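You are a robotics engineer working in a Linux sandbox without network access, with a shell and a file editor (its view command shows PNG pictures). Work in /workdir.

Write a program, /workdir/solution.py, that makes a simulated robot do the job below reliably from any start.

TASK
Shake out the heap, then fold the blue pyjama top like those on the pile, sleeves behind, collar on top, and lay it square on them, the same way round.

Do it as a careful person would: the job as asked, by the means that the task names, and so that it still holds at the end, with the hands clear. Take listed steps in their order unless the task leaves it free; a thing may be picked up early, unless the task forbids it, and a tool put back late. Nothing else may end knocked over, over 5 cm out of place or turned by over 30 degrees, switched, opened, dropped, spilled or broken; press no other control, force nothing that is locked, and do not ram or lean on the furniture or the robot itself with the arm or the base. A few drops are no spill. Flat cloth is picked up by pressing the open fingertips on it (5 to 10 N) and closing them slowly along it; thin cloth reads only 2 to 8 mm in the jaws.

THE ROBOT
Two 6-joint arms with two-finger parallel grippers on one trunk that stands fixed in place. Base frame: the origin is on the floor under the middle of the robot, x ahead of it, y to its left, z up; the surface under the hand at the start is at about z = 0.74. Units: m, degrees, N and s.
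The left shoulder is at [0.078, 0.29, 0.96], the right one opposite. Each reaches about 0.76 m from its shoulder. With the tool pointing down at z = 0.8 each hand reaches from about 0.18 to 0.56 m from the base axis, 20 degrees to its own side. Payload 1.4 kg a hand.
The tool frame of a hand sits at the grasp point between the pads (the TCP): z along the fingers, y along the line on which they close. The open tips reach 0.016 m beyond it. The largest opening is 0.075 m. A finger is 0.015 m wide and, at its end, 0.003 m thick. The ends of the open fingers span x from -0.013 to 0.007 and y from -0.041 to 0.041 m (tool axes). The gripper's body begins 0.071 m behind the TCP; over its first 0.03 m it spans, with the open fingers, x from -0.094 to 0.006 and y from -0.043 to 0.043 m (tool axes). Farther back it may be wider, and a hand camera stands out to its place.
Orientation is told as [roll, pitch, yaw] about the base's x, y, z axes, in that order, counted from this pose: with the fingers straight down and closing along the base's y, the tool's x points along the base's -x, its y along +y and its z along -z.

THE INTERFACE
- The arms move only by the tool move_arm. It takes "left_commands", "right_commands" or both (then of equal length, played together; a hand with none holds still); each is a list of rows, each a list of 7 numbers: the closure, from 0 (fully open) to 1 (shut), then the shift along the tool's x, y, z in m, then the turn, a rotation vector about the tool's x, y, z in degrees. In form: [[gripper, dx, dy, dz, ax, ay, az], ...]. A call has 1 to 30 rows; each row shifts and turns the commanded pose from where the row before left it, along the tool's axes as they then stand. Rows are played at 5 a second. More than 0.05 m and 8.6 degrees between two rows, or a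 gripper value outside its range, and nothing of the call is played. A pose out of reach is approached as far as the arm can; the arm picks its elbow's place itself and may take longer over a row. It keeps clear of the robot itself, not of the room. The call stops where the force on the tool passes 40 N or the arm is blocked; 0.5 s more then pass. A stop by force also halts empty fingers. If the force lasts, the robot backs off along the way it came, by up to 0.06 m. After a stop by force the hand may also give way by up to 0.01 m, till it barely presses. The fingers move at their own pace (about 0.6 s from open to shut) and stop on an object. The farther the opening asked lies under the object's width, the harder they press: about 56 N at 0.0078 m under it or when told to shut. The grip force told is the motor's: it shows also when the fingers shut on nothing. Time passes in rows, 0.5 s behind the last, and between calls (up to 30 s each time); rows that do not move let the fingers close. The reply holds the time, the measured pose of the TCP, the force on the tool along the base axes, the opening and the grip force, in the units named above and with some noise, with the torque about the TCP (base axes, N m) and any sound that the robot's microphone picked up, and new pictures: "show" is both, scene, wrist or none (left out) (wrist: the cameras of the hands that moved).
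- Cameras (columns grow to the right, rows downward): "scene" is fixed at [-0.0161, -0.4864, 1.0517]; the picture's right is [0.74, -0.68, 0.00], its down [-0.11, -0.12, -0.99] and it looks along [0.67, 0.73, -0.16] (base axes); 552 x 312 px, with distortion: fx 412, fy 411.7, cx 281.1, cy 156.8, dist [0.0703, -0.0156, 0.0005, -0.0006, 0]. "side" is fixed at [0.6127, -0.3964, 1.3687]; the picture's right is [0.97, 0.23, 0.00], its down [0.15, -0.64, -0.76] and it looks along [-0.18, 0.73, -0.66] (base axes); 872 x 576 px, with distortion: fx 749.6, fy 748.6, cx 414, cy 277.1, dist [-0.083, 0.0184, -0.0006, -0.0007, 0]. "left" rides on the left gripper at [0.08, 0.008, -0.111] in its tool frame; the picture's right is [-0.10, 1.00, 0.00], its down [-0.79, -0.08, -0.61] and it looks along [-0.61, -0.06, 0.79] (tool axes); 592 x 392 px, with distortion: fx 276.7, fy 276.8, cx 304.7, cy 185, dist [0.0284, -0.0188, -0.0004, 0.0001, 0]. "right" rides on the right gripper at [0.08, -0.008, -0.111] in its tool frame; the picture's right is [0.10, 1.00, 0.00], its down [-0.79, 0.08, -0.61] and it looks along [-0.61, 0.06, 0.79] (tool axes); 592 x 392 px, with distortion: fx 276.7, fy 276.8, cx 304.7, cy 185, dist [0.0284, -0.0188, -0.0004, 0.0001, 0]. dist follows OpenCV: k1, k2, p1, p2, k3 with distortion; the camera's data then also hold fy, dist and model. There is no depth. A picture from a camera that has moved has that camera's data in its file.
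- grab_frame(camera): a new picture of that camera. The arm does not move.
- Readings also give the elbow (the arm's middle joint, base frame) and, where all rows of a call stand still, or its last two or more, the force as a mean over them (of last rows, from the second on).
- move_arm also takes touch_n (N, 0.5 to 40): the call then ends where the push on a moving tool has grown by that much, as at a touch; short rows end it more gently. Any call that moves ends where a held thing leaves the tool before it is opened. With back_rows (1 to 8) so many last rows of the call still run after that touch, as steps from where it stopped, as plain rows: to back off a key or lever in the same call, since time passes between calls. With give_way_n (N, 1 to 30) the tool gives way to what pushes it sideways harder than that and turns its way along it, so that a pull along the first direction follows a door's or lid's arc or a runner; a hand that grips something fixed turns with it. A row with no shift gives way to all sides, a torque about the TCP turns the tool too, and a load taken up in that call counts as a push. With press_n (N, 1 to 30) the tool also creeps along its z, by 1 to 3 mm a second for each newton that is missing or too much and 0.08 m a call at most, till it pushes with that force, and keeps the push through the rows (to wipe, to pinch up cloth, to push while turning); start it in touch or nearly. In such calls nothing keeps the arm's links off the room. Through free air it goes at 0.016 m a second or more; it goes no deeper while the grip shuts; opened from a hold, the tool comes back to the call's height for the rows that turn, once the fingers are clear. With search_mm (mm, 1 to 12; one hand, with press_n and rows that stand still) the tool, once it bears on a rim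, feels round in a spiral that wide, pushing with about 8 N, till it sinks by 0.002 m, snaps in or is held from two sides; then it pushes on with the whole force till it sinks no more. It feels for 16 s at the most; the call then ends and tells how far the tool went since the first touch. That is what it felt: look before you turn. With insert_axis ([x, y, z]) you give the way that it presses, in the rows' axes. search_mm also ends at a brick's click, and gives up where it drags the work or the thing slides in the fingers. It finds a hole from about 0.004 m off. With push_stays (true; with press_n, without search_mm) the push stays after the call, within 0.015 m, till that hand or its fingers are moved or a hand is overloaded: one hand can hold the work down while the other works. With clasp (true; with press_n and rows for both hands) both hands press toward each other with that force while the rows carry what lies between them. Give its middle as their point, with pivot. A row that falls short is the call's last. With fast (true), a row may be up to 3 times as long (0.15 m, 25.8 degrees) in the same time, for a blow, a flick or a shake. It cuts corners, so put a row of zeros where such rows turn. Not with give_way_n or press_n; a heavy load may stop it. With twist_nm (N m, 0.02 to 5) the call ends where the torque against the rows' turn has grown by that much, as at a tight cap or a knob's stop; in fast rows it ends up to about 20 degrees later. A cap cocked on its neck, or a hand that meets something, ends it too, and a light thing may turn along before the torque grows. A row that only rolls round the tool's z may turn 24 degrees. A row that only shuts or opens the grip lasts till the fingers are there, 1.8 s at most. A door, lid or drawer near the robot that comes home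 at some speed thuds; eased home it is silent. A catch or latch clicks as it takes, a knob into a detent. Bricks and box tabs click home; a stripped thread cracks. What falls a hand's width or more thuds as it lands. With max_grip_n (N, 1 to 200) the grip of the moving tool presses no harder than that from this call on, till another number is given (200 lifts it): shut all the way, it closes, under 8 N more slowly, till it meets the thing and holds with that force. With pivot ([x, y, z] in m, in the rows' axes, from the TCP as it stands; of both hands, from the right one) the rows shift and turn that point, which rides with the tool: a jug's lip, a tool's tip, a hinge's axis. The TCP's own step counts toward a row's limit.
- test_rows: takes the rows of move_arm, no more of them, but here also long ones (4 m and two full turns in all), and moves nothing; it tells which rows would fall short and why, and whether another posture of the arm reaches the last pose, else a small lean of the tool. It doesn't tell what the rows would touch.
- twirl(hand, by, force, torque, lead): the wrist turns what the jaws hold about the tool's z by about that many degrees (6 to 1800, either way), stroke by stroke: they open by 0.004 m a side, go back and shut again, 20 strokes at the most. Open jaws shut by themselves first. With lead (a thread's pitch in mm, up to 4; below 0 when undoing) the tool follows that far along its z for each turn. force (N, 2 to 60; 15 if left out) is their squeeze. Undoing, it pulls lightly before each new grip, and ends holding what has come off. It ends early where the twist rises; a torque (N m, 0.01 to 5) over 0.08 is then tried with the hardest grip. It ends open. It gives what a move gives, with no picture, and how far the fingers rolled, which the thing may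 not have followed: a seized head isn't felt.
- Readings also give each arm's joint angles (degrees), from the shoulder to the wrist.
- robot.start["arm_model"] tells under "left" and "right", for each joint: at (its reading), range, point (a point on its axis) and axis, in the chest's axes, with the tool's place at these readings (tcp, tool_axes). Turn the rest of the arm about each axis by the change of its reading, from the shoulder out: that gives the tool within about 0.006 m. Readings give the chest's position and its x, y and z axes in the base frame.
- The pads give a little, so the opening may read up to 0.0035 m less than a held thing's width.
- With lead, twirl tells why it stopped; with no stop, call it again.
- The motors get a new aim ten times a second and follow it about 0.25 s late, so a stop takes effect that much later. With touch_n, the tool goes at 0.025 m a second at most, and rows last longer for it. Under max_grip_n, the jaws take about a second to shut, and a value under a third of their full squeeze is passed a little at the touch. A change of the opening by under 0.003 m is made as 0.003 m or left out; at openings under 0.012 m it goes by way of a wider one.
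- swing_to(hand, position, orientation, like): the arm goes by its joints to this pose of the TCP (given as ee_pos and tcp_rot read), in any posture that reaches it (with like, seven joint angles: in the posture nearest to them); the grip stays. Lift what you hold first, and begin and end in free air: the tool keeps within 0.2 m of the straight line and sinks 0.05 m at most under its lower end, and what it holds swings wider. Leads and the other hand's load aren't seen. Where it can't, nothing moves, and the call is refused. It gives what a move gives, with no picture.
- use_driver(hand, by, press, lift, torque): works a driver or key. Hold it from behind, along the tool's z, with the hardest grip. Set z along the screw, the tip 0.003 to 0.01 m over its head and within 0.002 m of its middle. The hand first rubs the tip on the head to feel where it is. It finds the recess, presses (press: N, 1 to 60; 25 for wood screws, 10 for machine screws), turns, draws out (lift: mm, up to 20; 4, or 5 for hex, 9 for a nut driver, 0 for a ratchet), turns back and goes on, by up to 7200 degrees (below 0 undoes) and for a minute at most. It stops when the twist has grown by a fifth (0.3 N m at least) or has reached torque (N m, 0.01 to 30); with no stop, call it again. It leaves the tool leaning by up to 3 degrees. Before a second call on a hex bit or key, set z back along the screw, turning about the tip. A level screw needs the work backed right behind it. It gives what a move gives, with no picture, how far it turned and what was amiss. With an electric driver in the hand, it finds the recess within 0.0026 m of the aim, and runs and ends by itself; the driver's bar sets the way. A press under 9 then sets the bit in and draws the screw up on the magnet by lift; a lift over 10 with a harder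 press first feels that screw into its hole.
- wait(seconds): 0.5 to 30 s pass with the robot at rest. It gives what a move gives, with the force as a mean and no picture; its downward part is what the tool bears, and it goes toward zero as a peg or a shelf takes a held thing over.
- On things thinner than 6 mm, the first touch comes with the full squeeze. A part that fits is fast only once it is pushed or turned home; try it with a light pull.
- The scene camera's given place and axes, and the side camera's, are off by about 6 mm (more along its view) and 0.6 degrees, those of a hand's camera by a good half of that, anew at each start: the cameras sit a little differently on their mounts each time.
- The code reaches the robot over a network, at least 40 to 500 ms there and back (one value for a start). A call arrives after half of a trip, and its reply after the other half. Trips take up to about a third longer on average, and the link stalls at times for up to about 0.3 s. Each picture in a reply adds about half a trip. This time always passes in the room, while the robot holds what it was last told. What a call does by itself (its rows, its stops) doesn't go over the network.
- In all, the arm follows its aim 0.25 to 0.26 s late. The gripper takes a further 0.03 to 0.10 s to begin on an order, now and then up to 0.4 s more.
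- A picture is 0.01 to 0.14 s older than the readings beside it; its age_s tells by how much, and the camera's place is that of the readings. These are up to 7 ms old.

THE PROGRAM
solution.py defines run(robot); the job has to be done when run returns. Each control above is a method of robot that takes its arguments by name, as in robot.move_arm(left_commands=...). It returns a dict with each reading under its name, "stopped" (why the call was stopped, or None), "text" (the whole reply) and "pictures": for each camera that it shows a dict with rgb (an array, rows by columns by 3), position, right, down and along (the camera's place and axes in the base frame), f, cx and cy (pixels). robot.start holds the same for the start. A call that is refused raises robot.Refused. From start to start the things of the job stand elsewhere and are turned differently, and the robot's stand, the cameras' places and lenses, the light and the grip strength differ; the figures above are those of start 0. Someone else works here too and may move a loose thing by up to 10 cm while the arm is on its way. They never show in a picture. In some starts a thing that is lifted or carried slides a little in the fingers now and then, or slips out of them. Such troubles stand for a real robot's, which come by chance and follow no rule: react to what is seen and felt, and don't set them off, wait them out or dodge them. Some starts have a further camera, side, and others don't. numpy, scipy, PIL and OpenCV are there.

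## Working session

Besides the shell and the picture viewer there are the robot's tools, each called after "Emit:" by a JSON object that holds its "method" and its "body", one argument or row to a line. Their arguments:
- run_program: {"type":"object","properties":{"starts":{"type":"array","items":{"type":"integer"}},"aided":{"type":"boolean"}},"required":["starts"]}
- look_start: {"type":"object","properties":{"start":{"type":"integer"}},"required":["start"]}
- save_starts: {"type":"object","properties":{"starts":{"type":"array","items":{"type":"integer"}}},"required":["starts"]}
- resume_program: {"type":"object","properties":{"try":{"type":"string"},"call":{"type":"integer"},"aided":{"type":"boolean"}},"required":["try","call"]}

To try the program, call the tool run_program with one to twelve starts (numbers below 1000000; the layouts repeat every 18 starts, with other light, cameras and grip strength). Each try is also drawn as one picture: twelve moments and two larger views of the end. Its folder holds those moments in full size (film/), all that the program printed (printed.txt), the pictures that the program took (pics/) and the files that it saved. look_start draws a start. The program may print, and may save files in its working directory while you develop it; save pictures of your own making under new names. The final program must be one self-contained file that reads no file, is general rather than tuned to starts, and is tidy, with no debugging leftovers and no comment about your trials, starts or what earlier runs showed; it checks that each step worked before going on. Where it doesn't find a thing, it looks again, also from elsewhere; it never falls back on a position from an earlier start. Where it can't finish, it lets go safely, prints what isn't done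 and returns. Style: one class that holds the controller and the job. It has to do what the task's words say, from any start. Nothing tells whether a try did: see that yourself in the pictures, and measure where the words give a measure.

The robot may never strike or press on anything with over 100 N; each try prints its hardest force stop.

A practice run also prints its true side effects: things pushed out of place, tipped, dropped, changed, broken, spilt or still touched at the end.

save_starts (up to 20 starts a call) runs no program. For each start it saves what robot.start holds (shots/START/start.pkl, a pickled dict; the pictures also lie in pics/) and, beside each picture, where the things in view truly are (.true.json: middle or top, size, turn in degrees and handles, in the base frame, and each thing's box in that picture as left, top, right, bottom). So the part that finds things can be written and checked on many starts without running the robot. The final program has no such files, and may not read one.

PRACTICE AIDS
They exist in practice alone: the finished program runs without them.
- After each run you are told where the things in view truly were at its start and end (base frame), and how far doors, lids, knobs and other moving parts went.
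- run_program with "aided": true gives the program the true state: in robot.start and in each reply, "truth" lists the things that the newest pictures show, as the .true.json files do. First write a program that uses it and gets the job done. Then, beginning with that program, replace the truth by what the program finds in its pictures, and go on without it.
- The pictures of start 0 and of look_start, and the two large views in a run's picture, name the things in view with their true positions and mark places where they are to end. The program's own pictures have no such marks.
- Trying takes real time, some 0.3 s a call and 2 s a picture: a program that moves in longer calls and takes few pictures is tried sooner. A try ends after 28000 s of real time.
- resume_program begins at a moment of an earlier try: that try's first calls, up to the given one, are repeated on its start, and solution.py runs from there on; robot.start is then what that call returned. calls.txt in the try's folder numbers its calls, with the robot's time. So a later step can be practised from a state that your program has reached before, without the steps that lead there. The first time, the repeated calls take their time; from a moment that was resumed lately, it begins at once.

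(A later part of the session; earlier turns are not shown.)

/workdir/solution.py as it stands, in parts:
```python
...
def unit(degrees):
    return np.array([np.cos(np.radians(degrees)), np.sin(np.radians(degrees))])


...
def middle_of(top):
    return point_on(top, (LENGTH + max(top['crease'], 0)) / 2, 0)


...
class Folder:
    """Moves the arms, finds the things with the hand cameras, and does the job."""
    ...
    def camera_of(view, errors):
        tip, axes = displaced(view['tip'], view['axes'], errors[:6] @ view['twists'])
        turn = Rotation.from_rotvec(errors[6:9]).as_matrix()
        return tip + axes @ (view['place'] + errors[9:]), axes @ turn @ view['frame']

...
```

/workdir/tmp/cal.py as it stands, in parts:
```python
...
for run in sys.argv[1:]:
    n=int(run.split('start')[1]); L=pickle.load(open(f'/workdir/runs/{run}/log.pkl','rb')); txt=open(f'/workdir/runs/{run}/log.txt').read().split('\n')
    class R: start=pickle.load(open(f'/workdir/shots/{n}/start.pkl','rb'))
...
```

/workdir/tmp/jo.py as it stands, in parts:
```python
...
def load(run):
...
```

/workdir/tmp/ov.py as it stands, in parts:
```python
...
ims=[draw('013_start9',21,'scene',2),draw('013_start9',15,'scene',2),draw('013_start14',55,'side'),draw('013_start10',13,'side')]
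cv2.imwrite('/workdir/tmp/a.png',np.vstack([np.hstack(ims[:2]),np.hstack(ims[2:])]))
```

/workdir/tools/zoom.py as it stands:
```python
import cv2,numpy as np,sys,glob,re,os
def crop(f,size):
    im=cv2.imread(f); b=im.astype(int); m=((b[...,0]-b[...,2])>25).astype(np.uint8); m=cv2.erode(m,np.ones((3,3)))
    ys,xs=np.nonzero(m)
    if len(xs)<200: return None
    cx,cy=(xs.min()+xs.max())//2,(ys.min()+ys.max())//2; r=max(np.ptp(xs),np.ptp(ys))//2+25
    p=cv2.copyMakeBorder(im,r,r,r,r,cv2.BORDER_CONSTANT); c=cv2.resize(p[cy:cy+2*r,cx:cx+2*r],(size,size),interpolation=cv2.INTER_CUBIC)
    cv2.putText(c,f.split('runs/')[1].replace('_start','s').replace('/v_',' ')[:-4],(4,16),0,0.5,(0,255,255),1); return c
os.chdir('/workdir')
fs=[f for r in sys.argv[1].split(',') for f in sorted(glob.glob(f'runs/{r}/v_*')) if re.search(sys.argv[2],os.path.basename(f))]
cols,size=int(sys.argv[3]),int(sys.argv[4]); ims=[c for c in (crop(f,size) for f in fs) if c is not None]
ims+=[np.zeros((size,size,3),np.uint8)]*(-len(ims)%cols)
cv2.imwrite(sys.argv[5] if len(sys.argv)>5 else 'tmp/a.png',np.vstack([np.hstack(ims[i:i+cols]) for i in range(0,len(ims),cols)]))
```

Emit:
{"method": "run_program", "body": {
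  "starts": [14,13,17,1002,19,9,10,20,23,24,18,11],
  "aided": true
}}

```text
start 14: the program ran to its end; ended at 175 s after 128 calls; force stops 0; side effects: none; picture: runs/018_start14/film.png
truly, at the start (base frame, m): blue pyjama top middle [0.469, -0.07, 0.742], its own corners (two of the hem, then the upper outer ends) [[0.241, 0.101, 0.742], [0.234, -0.232, 0.742], [0.578, -0.325, 0.743], [0.589, 0.179, 0.743]], the middle of its top edge [0.672, -0.075, 0.742], 100% lying open; folded green pyjama top middle [0.458, -0.477, 0.771], turned -110.0 degrees; folded red pyjama top middle [0.457, -0.47, 0.75], turned -113.0 degrees
truly, at the end (base frame, m): blue pyjama top middle [0.404, -0.437, 0.793], its own corners (two of the hem, then the upper outer ends) [[0.515, -0.458, 0.783], [0.471, -0.5, 0.783], [0.442, -0.422, 0.783], [0.426, -0.504, 0.791]], the middle of its top edge [0.51, -0.475, 0.785], 28% lying open; folded green pyjama top middle [0.43, -0.458, 0.771], turned -117.0 degrees; folded red pyjama top middle [0.425, -0.458, 0.75], turned -117.0 degrees
real 1279

start 13: the program ran to its end; ended at 200 s after 128 calls; force stops 0; side effects: none; picture: runs/018_start13/film.png
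truly, at the start (base frame, m): blue pyjama top middle [0.474, 0.042, 0.742], its own corners (two of the hem, then the upper outer ends) [[0.245, 0.211, 0.742], [0.241, -0.122, 0.742], [0.586, -0.212, 0.743], [0.592, 0.293, 0.743]], the middle of its top edge [0.677, 0.039, 0.742], 100% lying open; folded green pyjama top middle [0.461, -0.388, 0.771], turned -70.0 degrees; folded red pyjama top middle [0.458, -0.383, 0.75], turned -73.0 degrees
truly, at the end (base frame, m): blue pyjama top middle [0.438, -0.373, 0.794], its own corners (two of the hem, then the upper outer ends) [[0.526, -0.308, 0.783], [0.539, -0.358, 0.783], [0.447, -0.325, 0.783], [0.476, -0.379, 0.8]], the middle of its top edge [0.538, -0.329, 0.788], 27% lying open; folded green pyjama top middle [0.46, -0.378, 0.771], turned -67.0 degrees; folded red pyjama top middle [0.456, -0.383, 0.75], turned -67.0 degrees
real 1346

start 17: the program ran to its end; ended at 130 s after 86 calls; force stops 0; side effects: none; picture: runs/018_start17/film.png
truly, at the start (base frame, m): blue pyjama top middle [0.45, 0.125, 0.742], its own corners (two of the hem, then the upper outer ends) [[0.222, 0.295, 0.742], [0.216, -0.038, 0.742], [0.56, -0.13, 0.743], [0.569, 0.375, 0.743]], the middle of its top edge [0.653, 0.121, 0.742], 100% lying open; folded green pyjama top middle [0.417, -0.326, 0.771], turned -123.0 degrees; folded red pyjama top middle [0.415, -0.318, 0.75], turned -125.0 degrees
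truly, at the end (base frame, m): blue pyjama top middle [0.402, -0.307, 0.799], its own corners (two of the hem, then the upper outer ends) [[0.514, -0.323, 0.783], [0.469, -0.361, 0.783], [0.438, -0.276, 0.783], [0.423, -0.357, 0.798]], the middle of its top edge [0.488, -0.37, 0.783], 25% lying open; folded green pyjama top middle [0.417, -0.326, 0.771], turned -123.0 degrees; folded red pyjama top middle [0.415, -0.318, 0.75], turned -125.0 degrees
truly, parts that move: bathroom door lever turns from 0 (shut) to 40 (open) degrees: -0 at the start, -0 to -0 on the way, -0 at the end
real 1144

start 1002: the program ran to its end; ended at 180 s after 118 calls; force stops 0; side effects: none; picture: runs/018_start1002/film.png
truly, at the start (base frame, m): blue pyjama top middle [0.411, 0.009, 0.742], its own corners (two of the hem, then the upper outer ends) [[0.187, 0.185, 0.742], [0.173, -0.148, 0.742], [0.515, -0.248, 0.743], [0.536, 0.256, 0.743]], the middle of its top edge [0.614, 0.0, 0.742], 100% lying open; folded green pyjama top middle [0.338, -0.496, 0.771], turned -100.0 degrees; folded red pyjama top middle [0.337, -0.497, 0.75], turned -102.0 degrees
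truly, at the end (base frame, m): blue pyjama top middle [0.317, -0.484, 0.798], its own corners (two of the hem, then the upper outer ends) [[0.418, -0.481, 0.783], [0.411, -0.51, 0.783], [0.359, -0.448, 0.783], [0.323, -0.54, 0.804]], the middle of its top edge [0.423, -0.497, 0.79], 24% lying open; folded green pyjama top middle [0.339, -0.491, 0.771], turned -101.0 degrees; folded red pyjama top middle [0.334, -0.495, 0.75], turned -102.0 degrees
real 1375

start 19: the program ran to its end; ended at 170 s after 114 calls; force stops 0; side effects: none; picture: runs/018_start19/film.png
truly, at the start (base frame, m): blue pyjama top middle [0.414, -0.014, 0.742], its own corners (two of the hem, then the upper outer ends) [[0.175, 0.141, 0.742], [0.191, -0.191, 0.742], [0.541, -0.26, 0.743], [0.516, 0.244, 0.742]], the middle of its top edge [0.617, -0.004, 0.742], 100% lying open; folded green pyjama top middle [0.366, -0.41, 0.771], turned -111.0 degrees; folded red pyjama top middle [0.364, -0.403, 0.75], turned -114.0 degrees
truly, at the end (base frame, m): blue pyjama top middle [0.351, -0.377, 0.799], its own corners (two of the hem, then the upper outer ends) [[0.458, -0.392, 0.783], [0.411, -0.397, 0.783], [0.36, -0.351, 0.782], [0.395, -0.434, 0.788]], the middle of its top edge [0.45, -0.428, 0.783], 25% lying open; folded green pyjama top middle [0.369, -0.391, 0.771], turned -112.0 degrees; folded red pyjama top middle [0.362, -0.393, 0.75], turned -114.0 degrees
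real 1269

start 9: the program ran to its end; ended at 171 s after 114 calls; force stops 0; side effects: none; picture: runs/018_start9/film.png
truly, at the start (base frame, m): blue pyjama top middle [0.499, 0.022, 0.742], its own corners (two of the hem, then the upper outer ends) [[0.268, 0.19, 0.742], [0.267, -0.143, 0.742], [0.612, -0.231, 0.743], [0.615, 0.274, 0.743]], the middle of its top edge [0.702, 0.021, 0.742], 100% lying open; folded green pyjama top middle [0.49, -0.398, 0.771], turned -87.0 degrees; folded red pyjama top middle [0.489, -0.394, 0.75], turned -90.0 degrees
truly, at the end (base frame, m): blue pyjama top middle [0.465, -0.377, 0.798], its own corners (two of the hem, then the upper outer ends) [[0.564, -0.335, 0.783], [0.559, -0.384, 0.783], [0.486, -0.349, 0.782], [0.508, -0.377, 0.802]], the middle of its top edge [0.571, -0.37, 0.793], 26% lying open; folded green pyjama top middle [0.483, -0.382, 0.771], turned -84.0 degrees; folded red pyjama top middle [0.484, -0.377, 0.75], turned -83.0 degrees
real 1277

start 10: the program ran to its end; ended at 163 s after 115 calls; force stops 0; side effects: none; picture: runs/018_start10/film.png
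truly, at the start (base frame, m): blue pyjama top middle [0.446, 0.027, 0.742], its own corners (two of the hem, then the upper outer ends) [[0.208, 0.184, 0.742], [0.222, -0.149, 0.742], [0.571, -0.22, 0.743], [0.55, 0.284, 0.743]], the middle of its top edge [0.649, 0.035, 0.742], 100% lying open; folded green pyjama top middle [0.413, -0.403, 0.771], turned -92.0 degrees; folded red pyjama top middle [0.411, -0.402, 0.75], turned -94.0 degrees
truly, at the end (base frame, m): blue pyjama top middle [0.397, -0.39, 0.795], its own corners (two of the hem, then the upper outer ends) [[0.497, -0.369, 0.783], [0.488, -0.4, 0.783], [0.447, -0.342, 0.783], [0.424, -0.421, 0.79]], the middle of its top edge [0.504, -0.386, 0.79], 26% lying open; folded green pyjama top middle [0.41, -0.402, 0.771], turned -91.0 degrees; folded red pyjama top middle [0.408, -0.402, 0.75], turned -92.0 degrees
real 1252

start 20: the program ran to its end; ended at 201 s after 129 calls; force stops 0; side effects: none; picture: runs/018_start20/film.png
truly, at the start (base frame, m): blue pyjama top middle [0.463, 0.007, 0.742], its own corners (two of the hem, then the upper outer ends) [[0.238, 0.182, 0.742], [0.225, -0.151, 0.742], [0.568, -0.25, 0.743], [0.588, 0.254, 0.743]], the middle of its top edge [0.666, -0.001, 0.742], 100% lying open; folded green pyjama top middle [0.511, -0.429, 0.771], turned -82.0 degrees; folded red pyjama top middle [0.511, -0.42, 0.75], turned -84.0 degrees
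truly, at the end (base frame, m): blue pyjama top middle [0.478, -0.409, 0.795], its own corners (two of the hem, then the upper outer ends) [[0.573, -0.366, 0.783], [0.581, -0.407, 0.783], [0.513, -0.347, 0.783], [0.517, -0.449, 0.791]], the middle of its top edge [0.586, -0.391, 0.79], 26% lying open; folded green pyjama top middle [0.496, -0.421, 0.771], turned -81.0 degrees; folded red pyjama top middle [0.495, -0.415, 0.75], turned -80.0 degrees
real 1320

start 23: the program ran to its end; ended at 209 s after 128 calls; force stops 0; side effects: none; picture: runs/018_start23/film.png
truly, at the start (base frame, m): blue pyjama top middle [0.447, -0.032, 0.742], its own corners (two of the hem, then the upper outer ends) [[0.217, 0.136, 0.742], [0.214, -0.197, 0.742], [0.56, -0.286, 0.743], [0.564, 0.219, 0.743]], the middle of its top edge [0.65, -0.034, 0.742], 100% lying open; folded green pyjama top middle [0.446, -0.448, 0.771], turned -86.0 degrees; folded red pyjama top middle [0.446, -0.443, 0.75], turned -89.0 degrees
truly, at the end (base frame, m): blue pyjama top middle [0.424, -0.434, 0.797], its own corners (two of the hem, then the upper outer ends) [[0.526, -0.388, 0.783], [0.512, -0.445, 0.783], [0.427, -0.415, 0.782], [0.477, -0.465, 0.79]], the middle of its top edge [0.529, -0.409, 0.786], 27% lying open; folded green pyjama top middle [0.444, -0.439, 0.771], turned -77.0 degrees; folded red pyjama top middle [0.449, -0.437, 0.75], turned -81.0 degrees
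real 1379

start 24: the program ran to its end; ended at 202 s after 122 calls; force stops 0; side effects: none; picture: runs/018_start24/film.png
truly, at the start (base frame, m): blue pyjama top middle [0.409, 0.086, 0.742], its own corners (two of the hem, then the upper outer ends) [[0.17, 0.242, 0.742], [0.186, -0.091, 0.742], [0.536, -0.161, 0.743], [0.512, 0.344, 0.743]], the middle of its top edge [0.612, 0.096, 0.742], 100% lying open; folded green pyjama top middle [0.333, -0.392, 0.771], turned -86.0 degrees; folded red pyjama top middle [0.333, -0.386, 0.75], turned -89.0 degrees
truly, at the end (base frame, m): blue pyjama top middle [0.329, -0.385, 0.799], its own corners (two of the hem, then the upper outer ends) [[0.422, -0.35, 0.783], [0.434, -0.385, 0.783], [0.353, -0.334, 0.783], [0.352, -0.413, 0.795]], the middle of its top edge [0.431, -0.367, 0.791], 25% lying open; folded green pyjama top middle [0.344, -0.387, 0.771], turned -84.0 degrees; folded red pyjama top middle [0.346, -0.388, 0.75], turned -88.0 degrees
real 1408

start 18: the program ran to its end; ended at 160 s after 114 calls; force stops 0; side effects: none; picture: runs/018_start18/film.png
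truly, at the start (base frame, m): blue pyjama top middle [0.513, 0.102, 0.742], its own corners (two of the hem, then the upper outer ends) [[0.283, 0.27, 0.742], [0.28, -0.063, 0.742], [0.626, -0.151, 0.743], [0.63, 0.353, 0.743]], the middle of its top edge [0.716, 0.1, 0.742], 100% lying open; folded green pyjama top middle [0.441, -0.406, 0.771], turned -83.0 degrees; folded red pyjama top middle [0.441, -0.399, 0.75], turned -86.0 degrees
truly, at the end (base frame, m): blue pyjama top middle [0.426, -0.394, 0.797], its own corners (two of the hem, then the upper outer ends) [[0.516, -0.349, 0.783], [0.518, -0.381, 0.783], [0.45, -0.343, 0.783], [0.47, -0.435, 0.799]], the middle of its top edge [0.532, -0.376, 0.784], 25% lying open; folded green pyjama top middle [0.442, -0.397, 0.771], turned -80.0 degrees; folded red pyjama top middle [0.444, -0.394, 0.75], turned -82.0 degrees
truly, parts that move: bathroom door lever turns from 0 (shut) to 40 (open) degrees: -0 at the start, -0 to -0 on the way, -0 at the end
real 1117

start 11: the program ran to its end; ended at 176 s after 129 calls; force stops 0; side effects: none; picture: runs/018_start11/film.png
truly, at the start (base frame, m): blue pyjama top middle [0.506, 0.033, 0.742], its own corners (two of the hem, then the upper outer ends) [[0.271, 0.194, 0.742], [0.278, -0.139, 0.742], [0.626, -0.217, 0.743], [0.613, 0.287, 0.741]], the middle of its top edge [0.709, 0.037, 0.742], 100% lying open; folded green pyjama top middle [0.513, -0.405, 0.771], turned -100.0 degrees; folded red pyjama top middle [0.511, -0.405, 0.75], turned -103.0 degrees
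truly, at the end (base frame, m): blue pyjama top middle [0.479, -0.39, 0.796], its own corners (two of the hem, then the upper outer ends) [[0.597, -0.386, 0.783], [0.551, -0.422, 0.783], [0.485, -0.37, 0.782], [0.528, -0.45, 0.791]], the middle of its top edge [0.586, -0.407, 0.785], 26% lying open; folded green pyjama top middle [0.501, -0.396, 0.771], turned -100.0 degrees; folded red pyjama top middle [0.496, -0.403, 0.75], turned -99.0 degrees
real 1288
```

```bash
cd /workdir; cat > tools/top.py <<'P'
# top.py 'runs-glob' [which: laid|last] : rectified views of the result, with the true green rectangle
import sys,re,glob,pickle,cv2,numpy as np
sys.path.insert(0,'/workdir'); import solution as S
from solution import *
which=sys.argv[2] if len(sys.argv)>2 else 'laid'; ims=[]; N=400; c=0.00085
for run in [r for g in sys.argv[1].split(',') for r in sorted(glob.glob('/workdir/runs/'+g),key=lambda r:int(r.split('start')[1]))]:
    L=pickle.load(open(run+'/log.pkl','rb')); txt=open(run+'/log.txt').read().split('\n')
    idx=[i for i,e in enumerate(L) if e[0]=='locate' and e[2]=='blue' and e[3]['z']>0.77]
    if not idx: print(run,'none'); continue
    i=idx[0] if which=='laid' else idx[-1]; e=[x for x in L[:i] if x[0]=='views'][-1]; v=[v for v in e[2] if v['hand']=='right'][0]
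    P=[x for x in L[:idx[0]] if x[0]=='locate' and x[2]=='green'][-1][3]
    if which!='laid': P=L[i][3]
    m,h=middle_of(P),P['heading']
    a,l=np.meshgrid((N/2-np.arange(N))*c,(N/2-np.arange(N))*c,indexing='ij'); g=m+a[...,None]*unit(h)+l[...,None]*unit(h+90)
    pl,fr=Folder.camera_of(v,e[3]['right']); loc=(np.dstack([g,np.full((N,N),0.792)])-pl)@fr
    px=cv2.projectPoints(loc.reshape(-1,3),np.zeros(3),np.zeros(3),*v['lens'])[0].reshape(N,N,2).astype(np.float32)
    im=cv2.remap(v['rgb'][:,:,::-1].copy(),px,None,cv2.INTER_CUBIC)
    cv2.rectangle(im,(int(N/2-.0945/c),int(N/2-.1145/c)),(int(N/2+.0945/c),int(N/2+.1145/c)),(0,0,255),1)
    cv2.putText(im,run.split('/')[-1],(4,16),0,0.5,(0,255,255),1); ims.append(im)
ims+=[0*ims[0]]*(-len(ims)%4); cv2.imwrite('/workdir/tmp/a.png',np.vstack([np.hstack(ims[i:i+4]) for i in range(0,len(ims),4)]))
P
python3 tools/top.py '018_*'; python3 tools/zoom.py '018_*' 'laid_side' 4 400 tmp/b.png; for r in runs/018_*; do echo $r $(grep -c STOP $r/log.txt) $(grep -o 'top 0.8[0-9]*' $r/log.txt | head -1); done
```

```text
runs/018_start10 0 top 0.827
runs/018_start1002 2 top 0.834
runs/018_start11 0 top 0.831
runs/018_start13 0 top 0.822
runs/018_start14 0 top 0.818
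runs/018_start17 0 top 0.845
runs/018_start18 0 top 0.834
runs/018_start19 0 top 0.829
runs/018_start20 0 top 0.823
runs/018_start23 0 top 0.829
runs/018_start24 3 top 0.833
runs/018_start9 0 top 0.834
```

View /workdir/tmp/a.png

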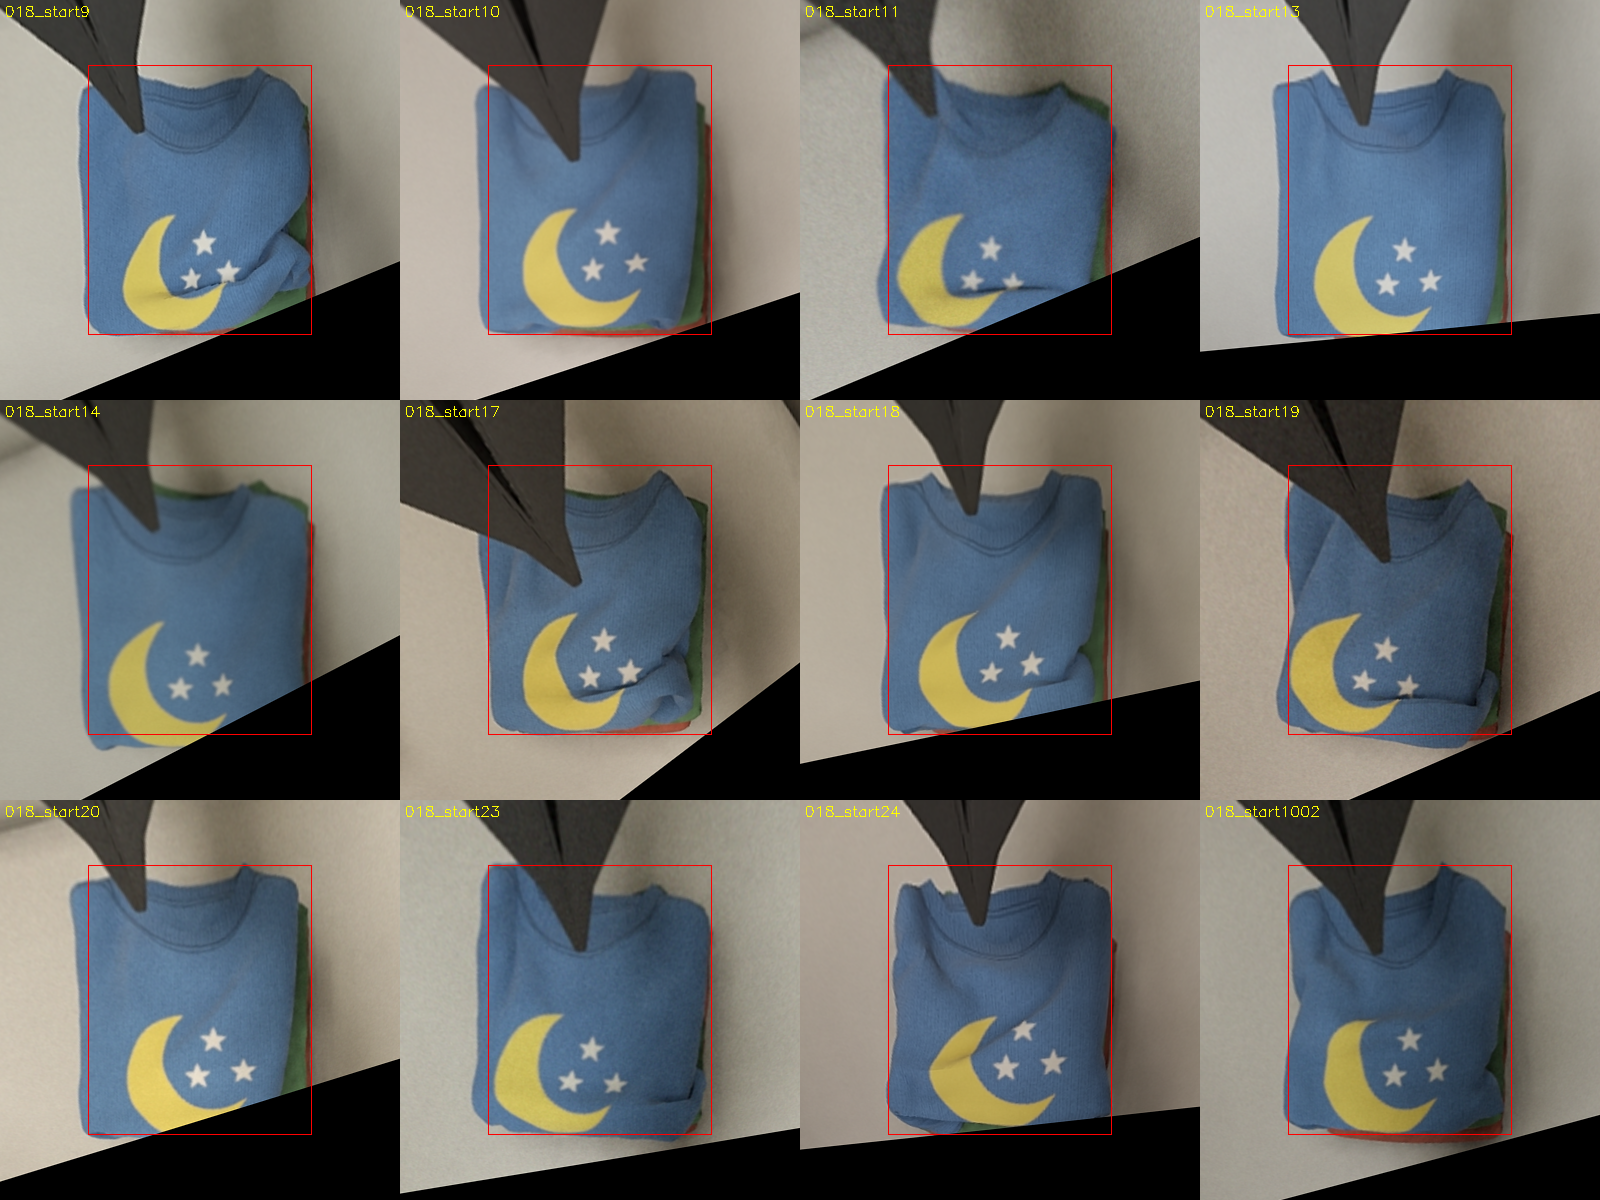

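View /workdir/tmp/b.png

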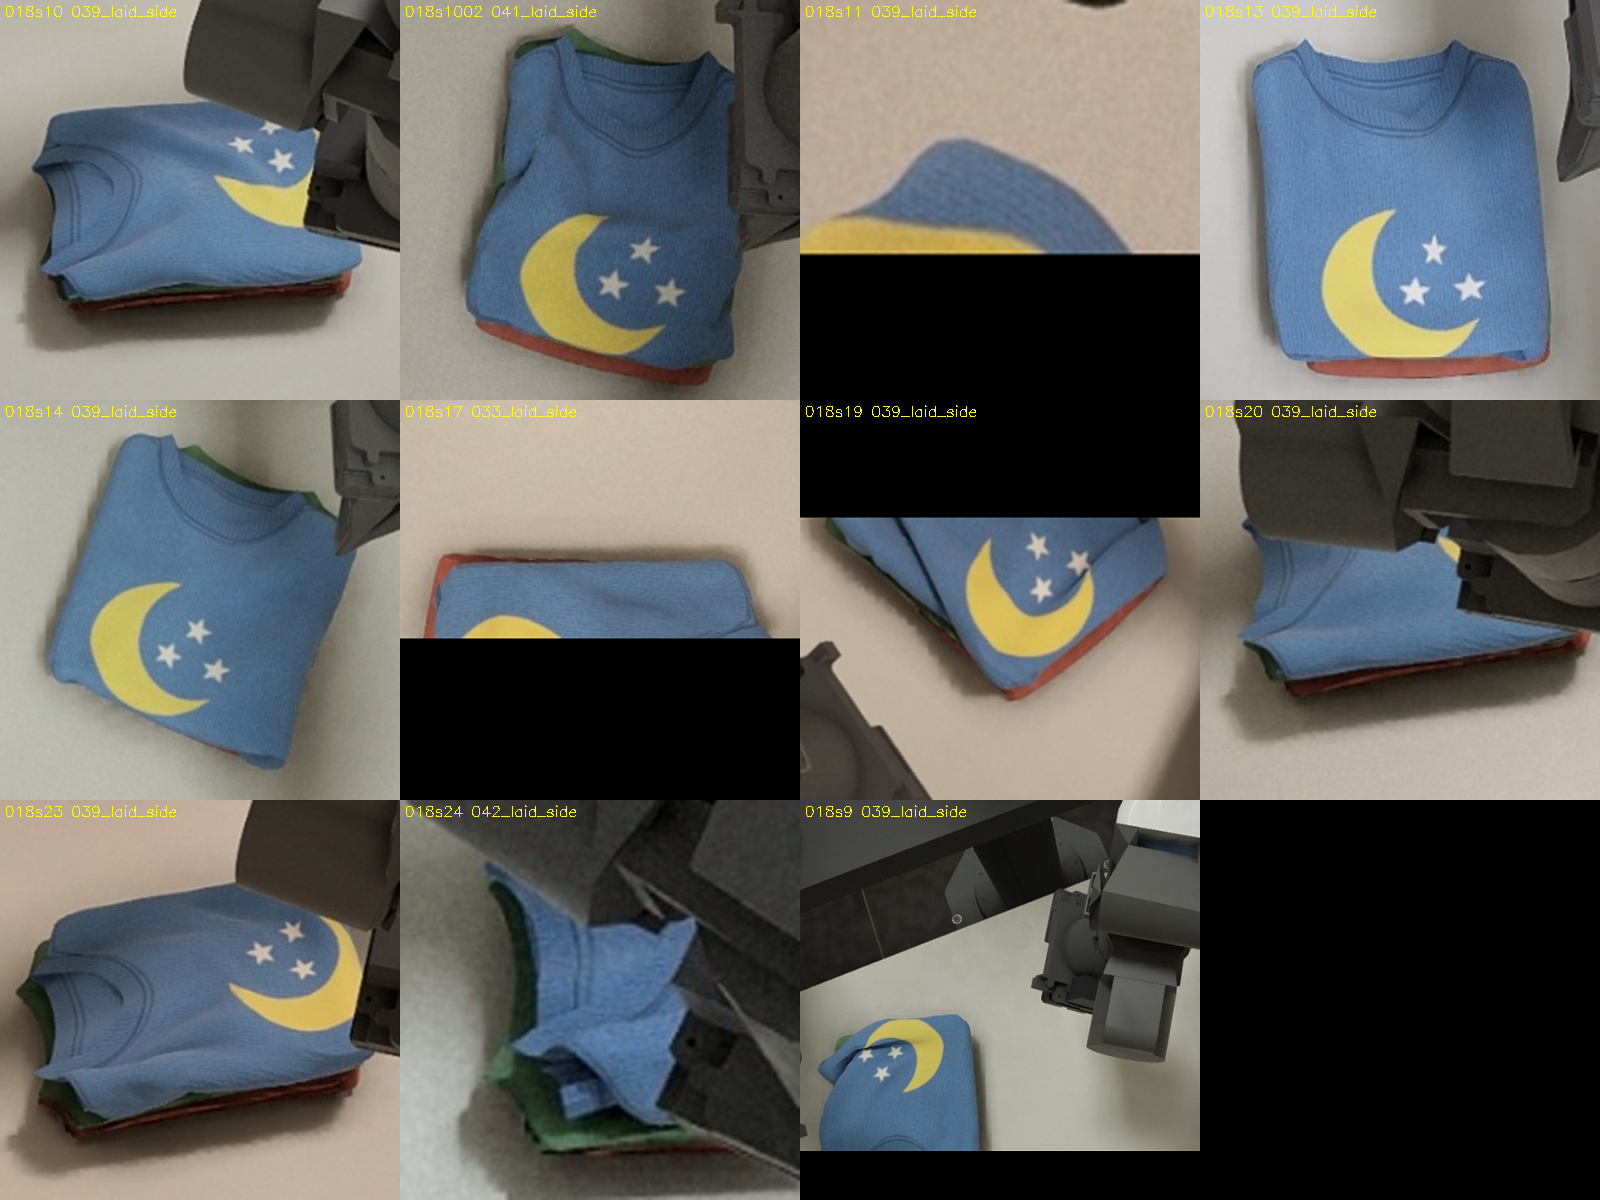

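```bash
cd /workdir; python3 tools/zoom.py '018_start13,018_start14,018_start19,018_start23,018_start10' 'v_0(29|3[0-6])_(pinch|carry|release)_side' 8 240; python3 tools/zoom.py '018_*' 'crossed_side' 4 400 tmp/b.png; cut -c1-210 runs/018_start19/log.txt | sed -n 1,75p
```

```text
VARIANT {'keys': [(0.13, 0.335), [(0.11, 0.325), (-0.045, 0.215, 7)], [(-0.092, 0.178, 6)], [(0.03, 0.05, 2)], [(0.05, 0.032), (0.076, 0.024)]], 'back': -20}
  SEE blue x=0.188 y=-0.020 z=0.743 heading=2.082 scale=0.999 seen=0.931 agrees=0.981 sticks_out=0.001 mid [ 0.412 -0.012] [-0.7 -1.  -0.8  1.4  2.   1.3] [-0.2 -0.2 -0.8  2.4  1.4  1.3]
  TRUE centre=[0.414, -0.014, 0.742] neck=[0.617, -0.004, 0.742] [[0.175, 0.141, 0.742], [0.191, -0.191, 0.742]] neck seen [ 0.621 -0.004]
#1 6s look_ove n8 |l [ 0.313 -0.13   0.957] [-32.  10. -23.] e[ 1. -0. -3.] F2 w0.0 |r [ 0.343 -0.411  1.002] [-0.  1. -5.] e[0. 0. 2.] F-2 w0.0
#2 10s look_ove n9 |l [0.219 0.154 0.988] [-1. -4. -3.] e[-1. -5. -2.] F0 w0.0 |r [ 0.221 -0.183  0.992] [ 0. -2. -1.] e[ 1. -1.  2.] F0 w0.0
#3 14s calibrat n13 |l [0.408 0.156 0.923] [87. -1.  0.] e[-4. -2.  3.] F-0 w0.0 |r [ 0.409 -0.182  0.921] [87. -4.  0.] e[-3. -1.  1.] F-1 w0.0
  SEE blue x=0.183 y=-0.025 z=0.743 heading=2.008 scale=0.999 seen=0.946 agrees=0.972 sticks_out=0.002 mid [ 0.408 -0.017] [-0.9  0.2 -1.3  0.9  1.9  1.4] [-1.3  0.  -1.   2.7  1.8  0.4]
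  TRUE centre=[0.414, -0.014, 0.742] neck=[0.617, -0.004, 0.742] [[0.175, 0.141, 0.742], [0.191, -0.191, 0.742]] neck seen [ 0.617 -0.01 ]
  SEE green x=0.037 y=-0.292 z=0.777 heading=-21.102 scale=0.990 crease=0.233 left=0.089 right=0.089 agrees=0.989 sticks_out=0.004 mid [ 0.352 -0.413]
  TRUE centre=[0.366, -0.41, 0.771] yaw=-111.0  neck seen [ 0.438 -0.446]
#4 33s pinch n4 |l [0.4   0.123 0.803] [88.  4. -0.] e[1. 1. 3.] F1 w60.3 |r [ 0.41  -0.163  0.799] [92. -1. -0.] e[ 2. -6. -1.] F0 w60.3
   near left d[-1.  -2.8] agrees 1.00
   near right d[-2.1  3.4] agrees 0.90
#5 36s pinch n3 |l [0.402 0.121 0.758] [88.  4. -0.] e[ 4.  1. -0.] F2 w60.3 |r [ 0.411 -0.158  0.758] [93. -1. -0.] e[ 5. -4. -0.] F2 w60.3
#6 37s pinch n1 |l [0.396 0.12  0.748] [88.  4. -0.] e[-2.  1.  0.] F1 w60.3 |r [ 0.407 -0.154  0.749] [93. -0. -0.] e[ 1. -1.  1.] F2 w60.3
#7 39s pinch n6 |l [0.396 0.12  0.745] [88.  4. -0.] e[0. 0. 3.] F12 w60.1 T0.31 lean-0.0 |r [ 0.407 -0.155  0.747] [93. -1. -0.] e[0. 0. 3.] F9 w60.3 T0.06 lean-0.2
#8 46s pinch n5 |l [0.4   0.117 0.745] [88.  3. -0.] e[0. 0. 3.] F9 w4.6 T-0.00 lean-0.5 |r [ 0.408 -0.155  0.747] [92. -1. -0.] e[0. 0. 3.] F9 w4.4 T-0.04 lean-0.4
#9 50s carry n12 |l [0.372 0.119 1.019] [90. -5. -4.] e[ 2. -0. -1.] F-1 w4.4 |r [ 0.379 -0.15   1.014] [92.  0. -8.] e[ 1.  7. -6.] F-1 w4.2
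      hem [[0.333, 0.148, 0.827], [0.359, -0.164, 0.815]] slv [[0.344, -0.188, 0.889], [0.358, 0.161, 0.869]] neck [0.386, -0.015, 0.818]
#10 53s shake_an n6 |l [0.368 0.12  1.016] [90. -5. -4.] e[-2.  0. -4.] F2 w4.4 |r [ 0.378 -0.15   1.015] [92.  0. -7.] e[ 0.  7. -5.] F1 w4.2
#11 60s carry n23 |l [ 0.564 -0.072  0.984] [ 17.  15. -45.] e[-4.  6. -1.] F1 w4.4 |r [ 0.296 -0.134  0.982] [15. -0. -9.] e[-1.  2. -3.] F1 w4.2
      hem [[0.588, -0.034, 0.789], [0.283, -0.124, 0.781]] slv [[0.259, -0.104, 0.857], [0.599, -0.031, 0.84]] neck [0.432, -0.111, 0.785]
#12 65s carry n16 |l [0.534 0.067 0.819] [ 14.  10. -33.] e[-2. -1. -4.] F-2 w4.4 |r [0.264 0.014 0.826] [ 13.  -1. -15.] e[-2.  3.  3.] F-1 w4.2
      hem [[0.59, -0.03, 0.742], [0.279, -0.113, 0.743]] slv [[0.238, -0.027, 0.741], [0.586, 0.025, 0.741]] neck [0.423, -0.111, 0.742]
#13 68s carry n8 |l [0.526 0.137 0.769] [ 13.  10. -29.] e[ 5. -4.  9.] F2 w4.4 |r [0.253 0.081 0.763] [ 13.  -2. -17.] e[ 3. -3.  3.] F2 w4.2
      hem [[0.595, -0.023, 0.742], [0.275, -0.092, 0.75]] slv [[0.239, -0.001, 0.741], [0.59, 0.06, 0.741]] neck [0.428, -0.08, 0.742]
#14 71s release n1 |l [0.526 0.138 0.768] [ 12.  10. -29.] e[ 5. -4.  8.] F2 w41.6 |r [0.253 0.08  0.761] [ 12.  -2. -17.] e[ 3. -4.  1.] F-0 w41.1
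#15 73s release n7 |l [0.521 0.171 0.869] [ 13.  11. -28.] e[ 7. -0. -1.] F-2 w41.6 |r [0.249 0.114 0.865] [12.  4. -7.] e[ 5.  1. -5.] F-2 w41.1
#16 78s look_ove n13 |l [ 0.308 -0.133  0.965] [-34.   7. -28.] e[ 8. -3.  5.] F-2 w0.0 |r [ 0.286 -0.413  0.997] [-0. -4. -4.] e[ 4.  0. -3.] F-2 w0.0
  SEE green x=0.038 y=-0.288 z=0.777 heading=-21.951 scale=0.989 crease=0.233 left=0.089 right=0.089 seen=0.838 agrees=0.974 sticks_out=0.005 mid [ 0.352 -0.414]
  TRUE centre=[0.366, -0.41, 0.771] yaw=-111.0  neck seen [ 0.436 -0.449]
  TELL 17 crossed [[0.595, -0.023, 0.742], [0.275, -0.092, 0.749], [0.239, -0.001, 0.741], [0.59, 0.06, 0.741]] neck [0.428, -0.08, 0.742] top 0.767 corners [[0.275, -0.092, 0.749], [0.595, -0.023, 0.742], [0.5
      green [0.366, -0.41, 0.771] -21.0
      red [0.364, -0.403, 0.75] -24.0
GOAL [ 0.379 -0.318] -21.95145133281801 0.1
#18 82s push_pil n10 |r [ 0.311 -0.53   0.867] [-20.  15.  -8.] e[-4.  2. -3.] F1 w0.0
#19 85s push_pil n6 |r [ 0.313 -0.532  0.759] [-22.  20.  -7.] e[-2. -0. -6.] F2 w0.0
#20 89s push_pil n13 |r [ 0.356 -0.419  0.755] [-22.   6.  -7.] e[ 4. -5.  2.] F1 w0.0
#21 91s push_pil n6 |r [ 0.349 -0.443  0.878] [-23.   4.  -6.] e[ 7. -4. -2.] F-2 w0.0
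#22 94s look_ove n6 |l [ 0.303 -0.05   0.962] [-34.   1. -25.] e[ 3. -2.  2.] F-1 w0.0 |r [ 0.313 -0.323  0.999] [-1. -3. -3.] e[ 4. -5. -1.] F-1 w0.0
  SEE green x=0.059 y=-0.208 z=0.777 heading=-19.834 scale=0.993 crease=0.233 left=0.089 right=0.089 seen=0.853 agrees=0.986 sticks_out=0.003 mid [ 0.378 -0.323]
  TRUE centre=[0.39, -0.319, 0.771] yaw=-110.0  neck seen [ 0.465 -0.354]
  TELL 23 pushed [[0.595, -0.023, 0.742], [0.275, -0.092, 0.749], [0.239, -0.001, 0.741], [0.59, 0.06, 0.741]] neck [0.428, -0.08, 0.742] top 0.767 corners [[0.275, -0.092, 0.749], [0.595, -0.023, 0.742], [0.54
      green [0.39, -0.319, 0.771] -20.0
      red [0.383, -0.322, 0.75] -22.0
GOAL [ 0.38  -0.313] -19.83398127032068 0.009999999999999981
#24 99s look_ove n9 |l [0.222 0.182 0.994] [-1. -4. -5.] e[ 2. -8.  4.] F0 w0.0 |r [ 0.224 -0.154  0.993] [ 1. -4. -1.] e[ 4. -4.  3.] F2 w0.0
  SEE blue x=0.345 y=0.351 z=0.745 heading=-77.204 scale=1.000 crease=0.220 hem=0.424 seen=0.730 agrees=0.791 sticks_out=0.009 mid [0.42  0.025]
  TRUE centre=[0.409, 0.035, 0.747] neck=[0.428, -0.08, 0.742] [[0.595, -0.023, 0.742], [0.275, -0.092, 0.749]] neck seen [ 0.442 -0.072]
#25 104s pinch n14 |l [0.489 0.137 0.808] [-76.  21.   1.] e[4. 0. 6.] F1 w60.1 |r [ 0.522 -0.015  0.809] [-89. -12.   0.] e[ 3. -4.  7.] F0 w60.1
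   near left d[-28.   -6.7] agrees 0.89
   near right d[7.5 7.5] agrees 0.59
#26 107s pinch n3 |l [0.459 0.132 0.763] [-77.  21.   0.] e[2. 2. 3.] F-1 w60.1 |r [ 0.52  -0.014  0.768] [-89. -12.   0.] e[ 1. -3.  8.] F2 w60.1
#27 108s pinch n1 |l [0.457 0.135 0.754] [-77.  22.   0.] e[ 1. -1.  4.] F2 w60.1 |r [ 0.519 -0.012  0.752] [-89. -13.  -0.] e[0. 3. 2.] F7 w60.1
#28 110s pinch n6 |l [0.458 0.131 0.748] [-77.  22.   0.] e[0. 0. 3.] F11 w60.1 T-0.17 lean0.2 |r [ 0.52  -0.01   0.751] [-89. -13.  -0.] e[0. 0. 3.] F10 w60.1 T0.03 lean-0.1
#29 118s pinch n5 |l [0.463 0.128 0.748] [-77.  23.   1.] e[0. 0. 3.] F10 w6.4 T0.04 lean1.0 |r [ 0.521 -0.004  0.752] [-89. -15.   0.] e[0. 0. 3.] F9 w5.5 T0.02 lean0.2
#30 123s carry n20 |l [0.372 0.079 1.106] [-53.  33. -10.] e[-2. -1. -4.] F-2 w5.9 |r [ 0.466 -0.045  1.097] [-55. -12.  31.] e[ -1.  -9. -13.] F2 w5.3
      hem [[0.498, -0.053, 1.039], [0.478, -0.002, 0.863]] slv [[0.378, 0.037, 0.805], [0.492, 0.007, 0.983]] neck [0.48, -0.073, 1.018]
#31 128s carry n11 |l [ 0.329 -0.164  1.116] [-22.  33. -42.] e[-4.  5. -1.] F-1 w4.8 |r [ 0.468 -0.224  1.108] [-23.  17.  25.] e[-4. -6. -9.] F-2 w5.3
      hem [[0.512, -0.232, 1.059], [0.479, -0.198, 0.883]] slv [[0.381, -0.224, 0.819], [0.478, -0.189, 0.982]] neck [0.502, -0.25, 1.048]
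#32 132s carry n12 |l [ 0.277 -0.344  0.999] [-17.  26. -50.] e[ 6. -2.  2.] F-2 w4.8 |r [ 0.412 -0.373  1.   ] [-15.   5.  13.] e[-3.  2.  3.] F1 w5.3
      hem [[0.462, -0.359, 0.95], [0.437, -0.318, 0.783]] slv [[0.38, -0.279, 0.783], [0.417, -0.333, 0.877]] neck [0.462, -0.385, 0.936]
#33 135s carry n5 |l [ 0.256 -0.384  0.957] [-16.  18. -61.] e[ 0.  1. -3.] F-1 w4.6 |r [ 0.399 -0.423  0.954] [-16.   5.  13.] e[-0. -2. -6.] F2 w5.3
      hem [[0.448, -0.411, 0.9], [0.432, -0.322, 0.783]] slv [[0.38, -0.279, 0.783], [0.405, -0.381, 0.829]] neck [0.447, -0.429, 0.89]
#34 139s carry n13 |l [ 0.296 -0.265  0.824] [-17.  21. -52.] e[-3. -1. -8.] F-2 w4.6 |r [ 0.44  -0.308  0.831] [-18.  -6.   4.] e[ 1.  2. -1.] F-1 w5.3
      hem [[0.468, -0.337, 0.783], [0.432, -0.322, 0.783]] slv [[0.379, -0.278, 0.782], [0.405, -0.378, 0.797]] neck [0.462, -0.385, 0.803]
#35 141s carry n4 |l [ 0.318 -0.22   0.81 ] [-19.  23. -50.] e[ 3. -1.  4.] F-2 w4.6 |r [ 0.454 -0.27   0.806] [-20.  -7.   2.] e[ 0. -1. -0.] F1 w5.3
      hem [[0.48, -0.313, 0.783], [0.432, -0.322, 0.783]] slv [[0.379, -0.278, 0.782], [0.418, -0.359, 0.788]] neck [0.473, -0.35, 0.786]
#36 143s release n1 |l [ 0.316 -0.22   0.81 ] [-19.  23. -51.] e[ 1. -0.  4.] F-2 w41.8 |r [ 0.455 -0.27   0.806] [-20.  -6.   2.] e[ 1. -1. -0.] F0 w41.1
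#37 146s release n7 |l [ 0.328 -0.194  0.923] [-21.  25. -51.] e[ 3. -3.  7.] F-3 w41.8 |r [ 0.474 -0.244  0.914] [-20.   0.  -2.] e[ 9. -3. -2.] F-1 w41.1
#38 149s look_ove n8 |l [ 0.299 -0.057  0.966] [-34.   6. -33.] e[-1. -4.  6.] F-1 w0.0 |r [ 0.311 -0.326  0.996] [-2. -3. -1.] e[ 3. -3. -4.] F2 w0.0
  SEE blue x=0.057 y=-0.187 z=0.794 heading=-22.779 crease=0.229 left=0.096 right=0.082 seen=0.765 agrees=0.822 sticks_out=0.007 mid [ 0.37  -0.318]
  TRUE centre=[0.372, -0.304, 0.799] neck=[0.472, -0.352, 0.783] [[0.48, -0.314, 0.783], [0.432, -0.322, 0.783]] neck seen [ 0.457 -0.355]
  TELL 39 laid [[0.48, -0.314, 0.783], [0.432, -0.322, 0.783], [0.379, -0.278, 0.782], [0.418, -0.36, 0.788]] neck [0.472, -0.352, 0.783] top 0.829 corners [[0.461, -0.402, 0.798], [0.49, -0.258, 0.805], [0.319
      green [0.39, -0.319, 0.771] -20.0
```

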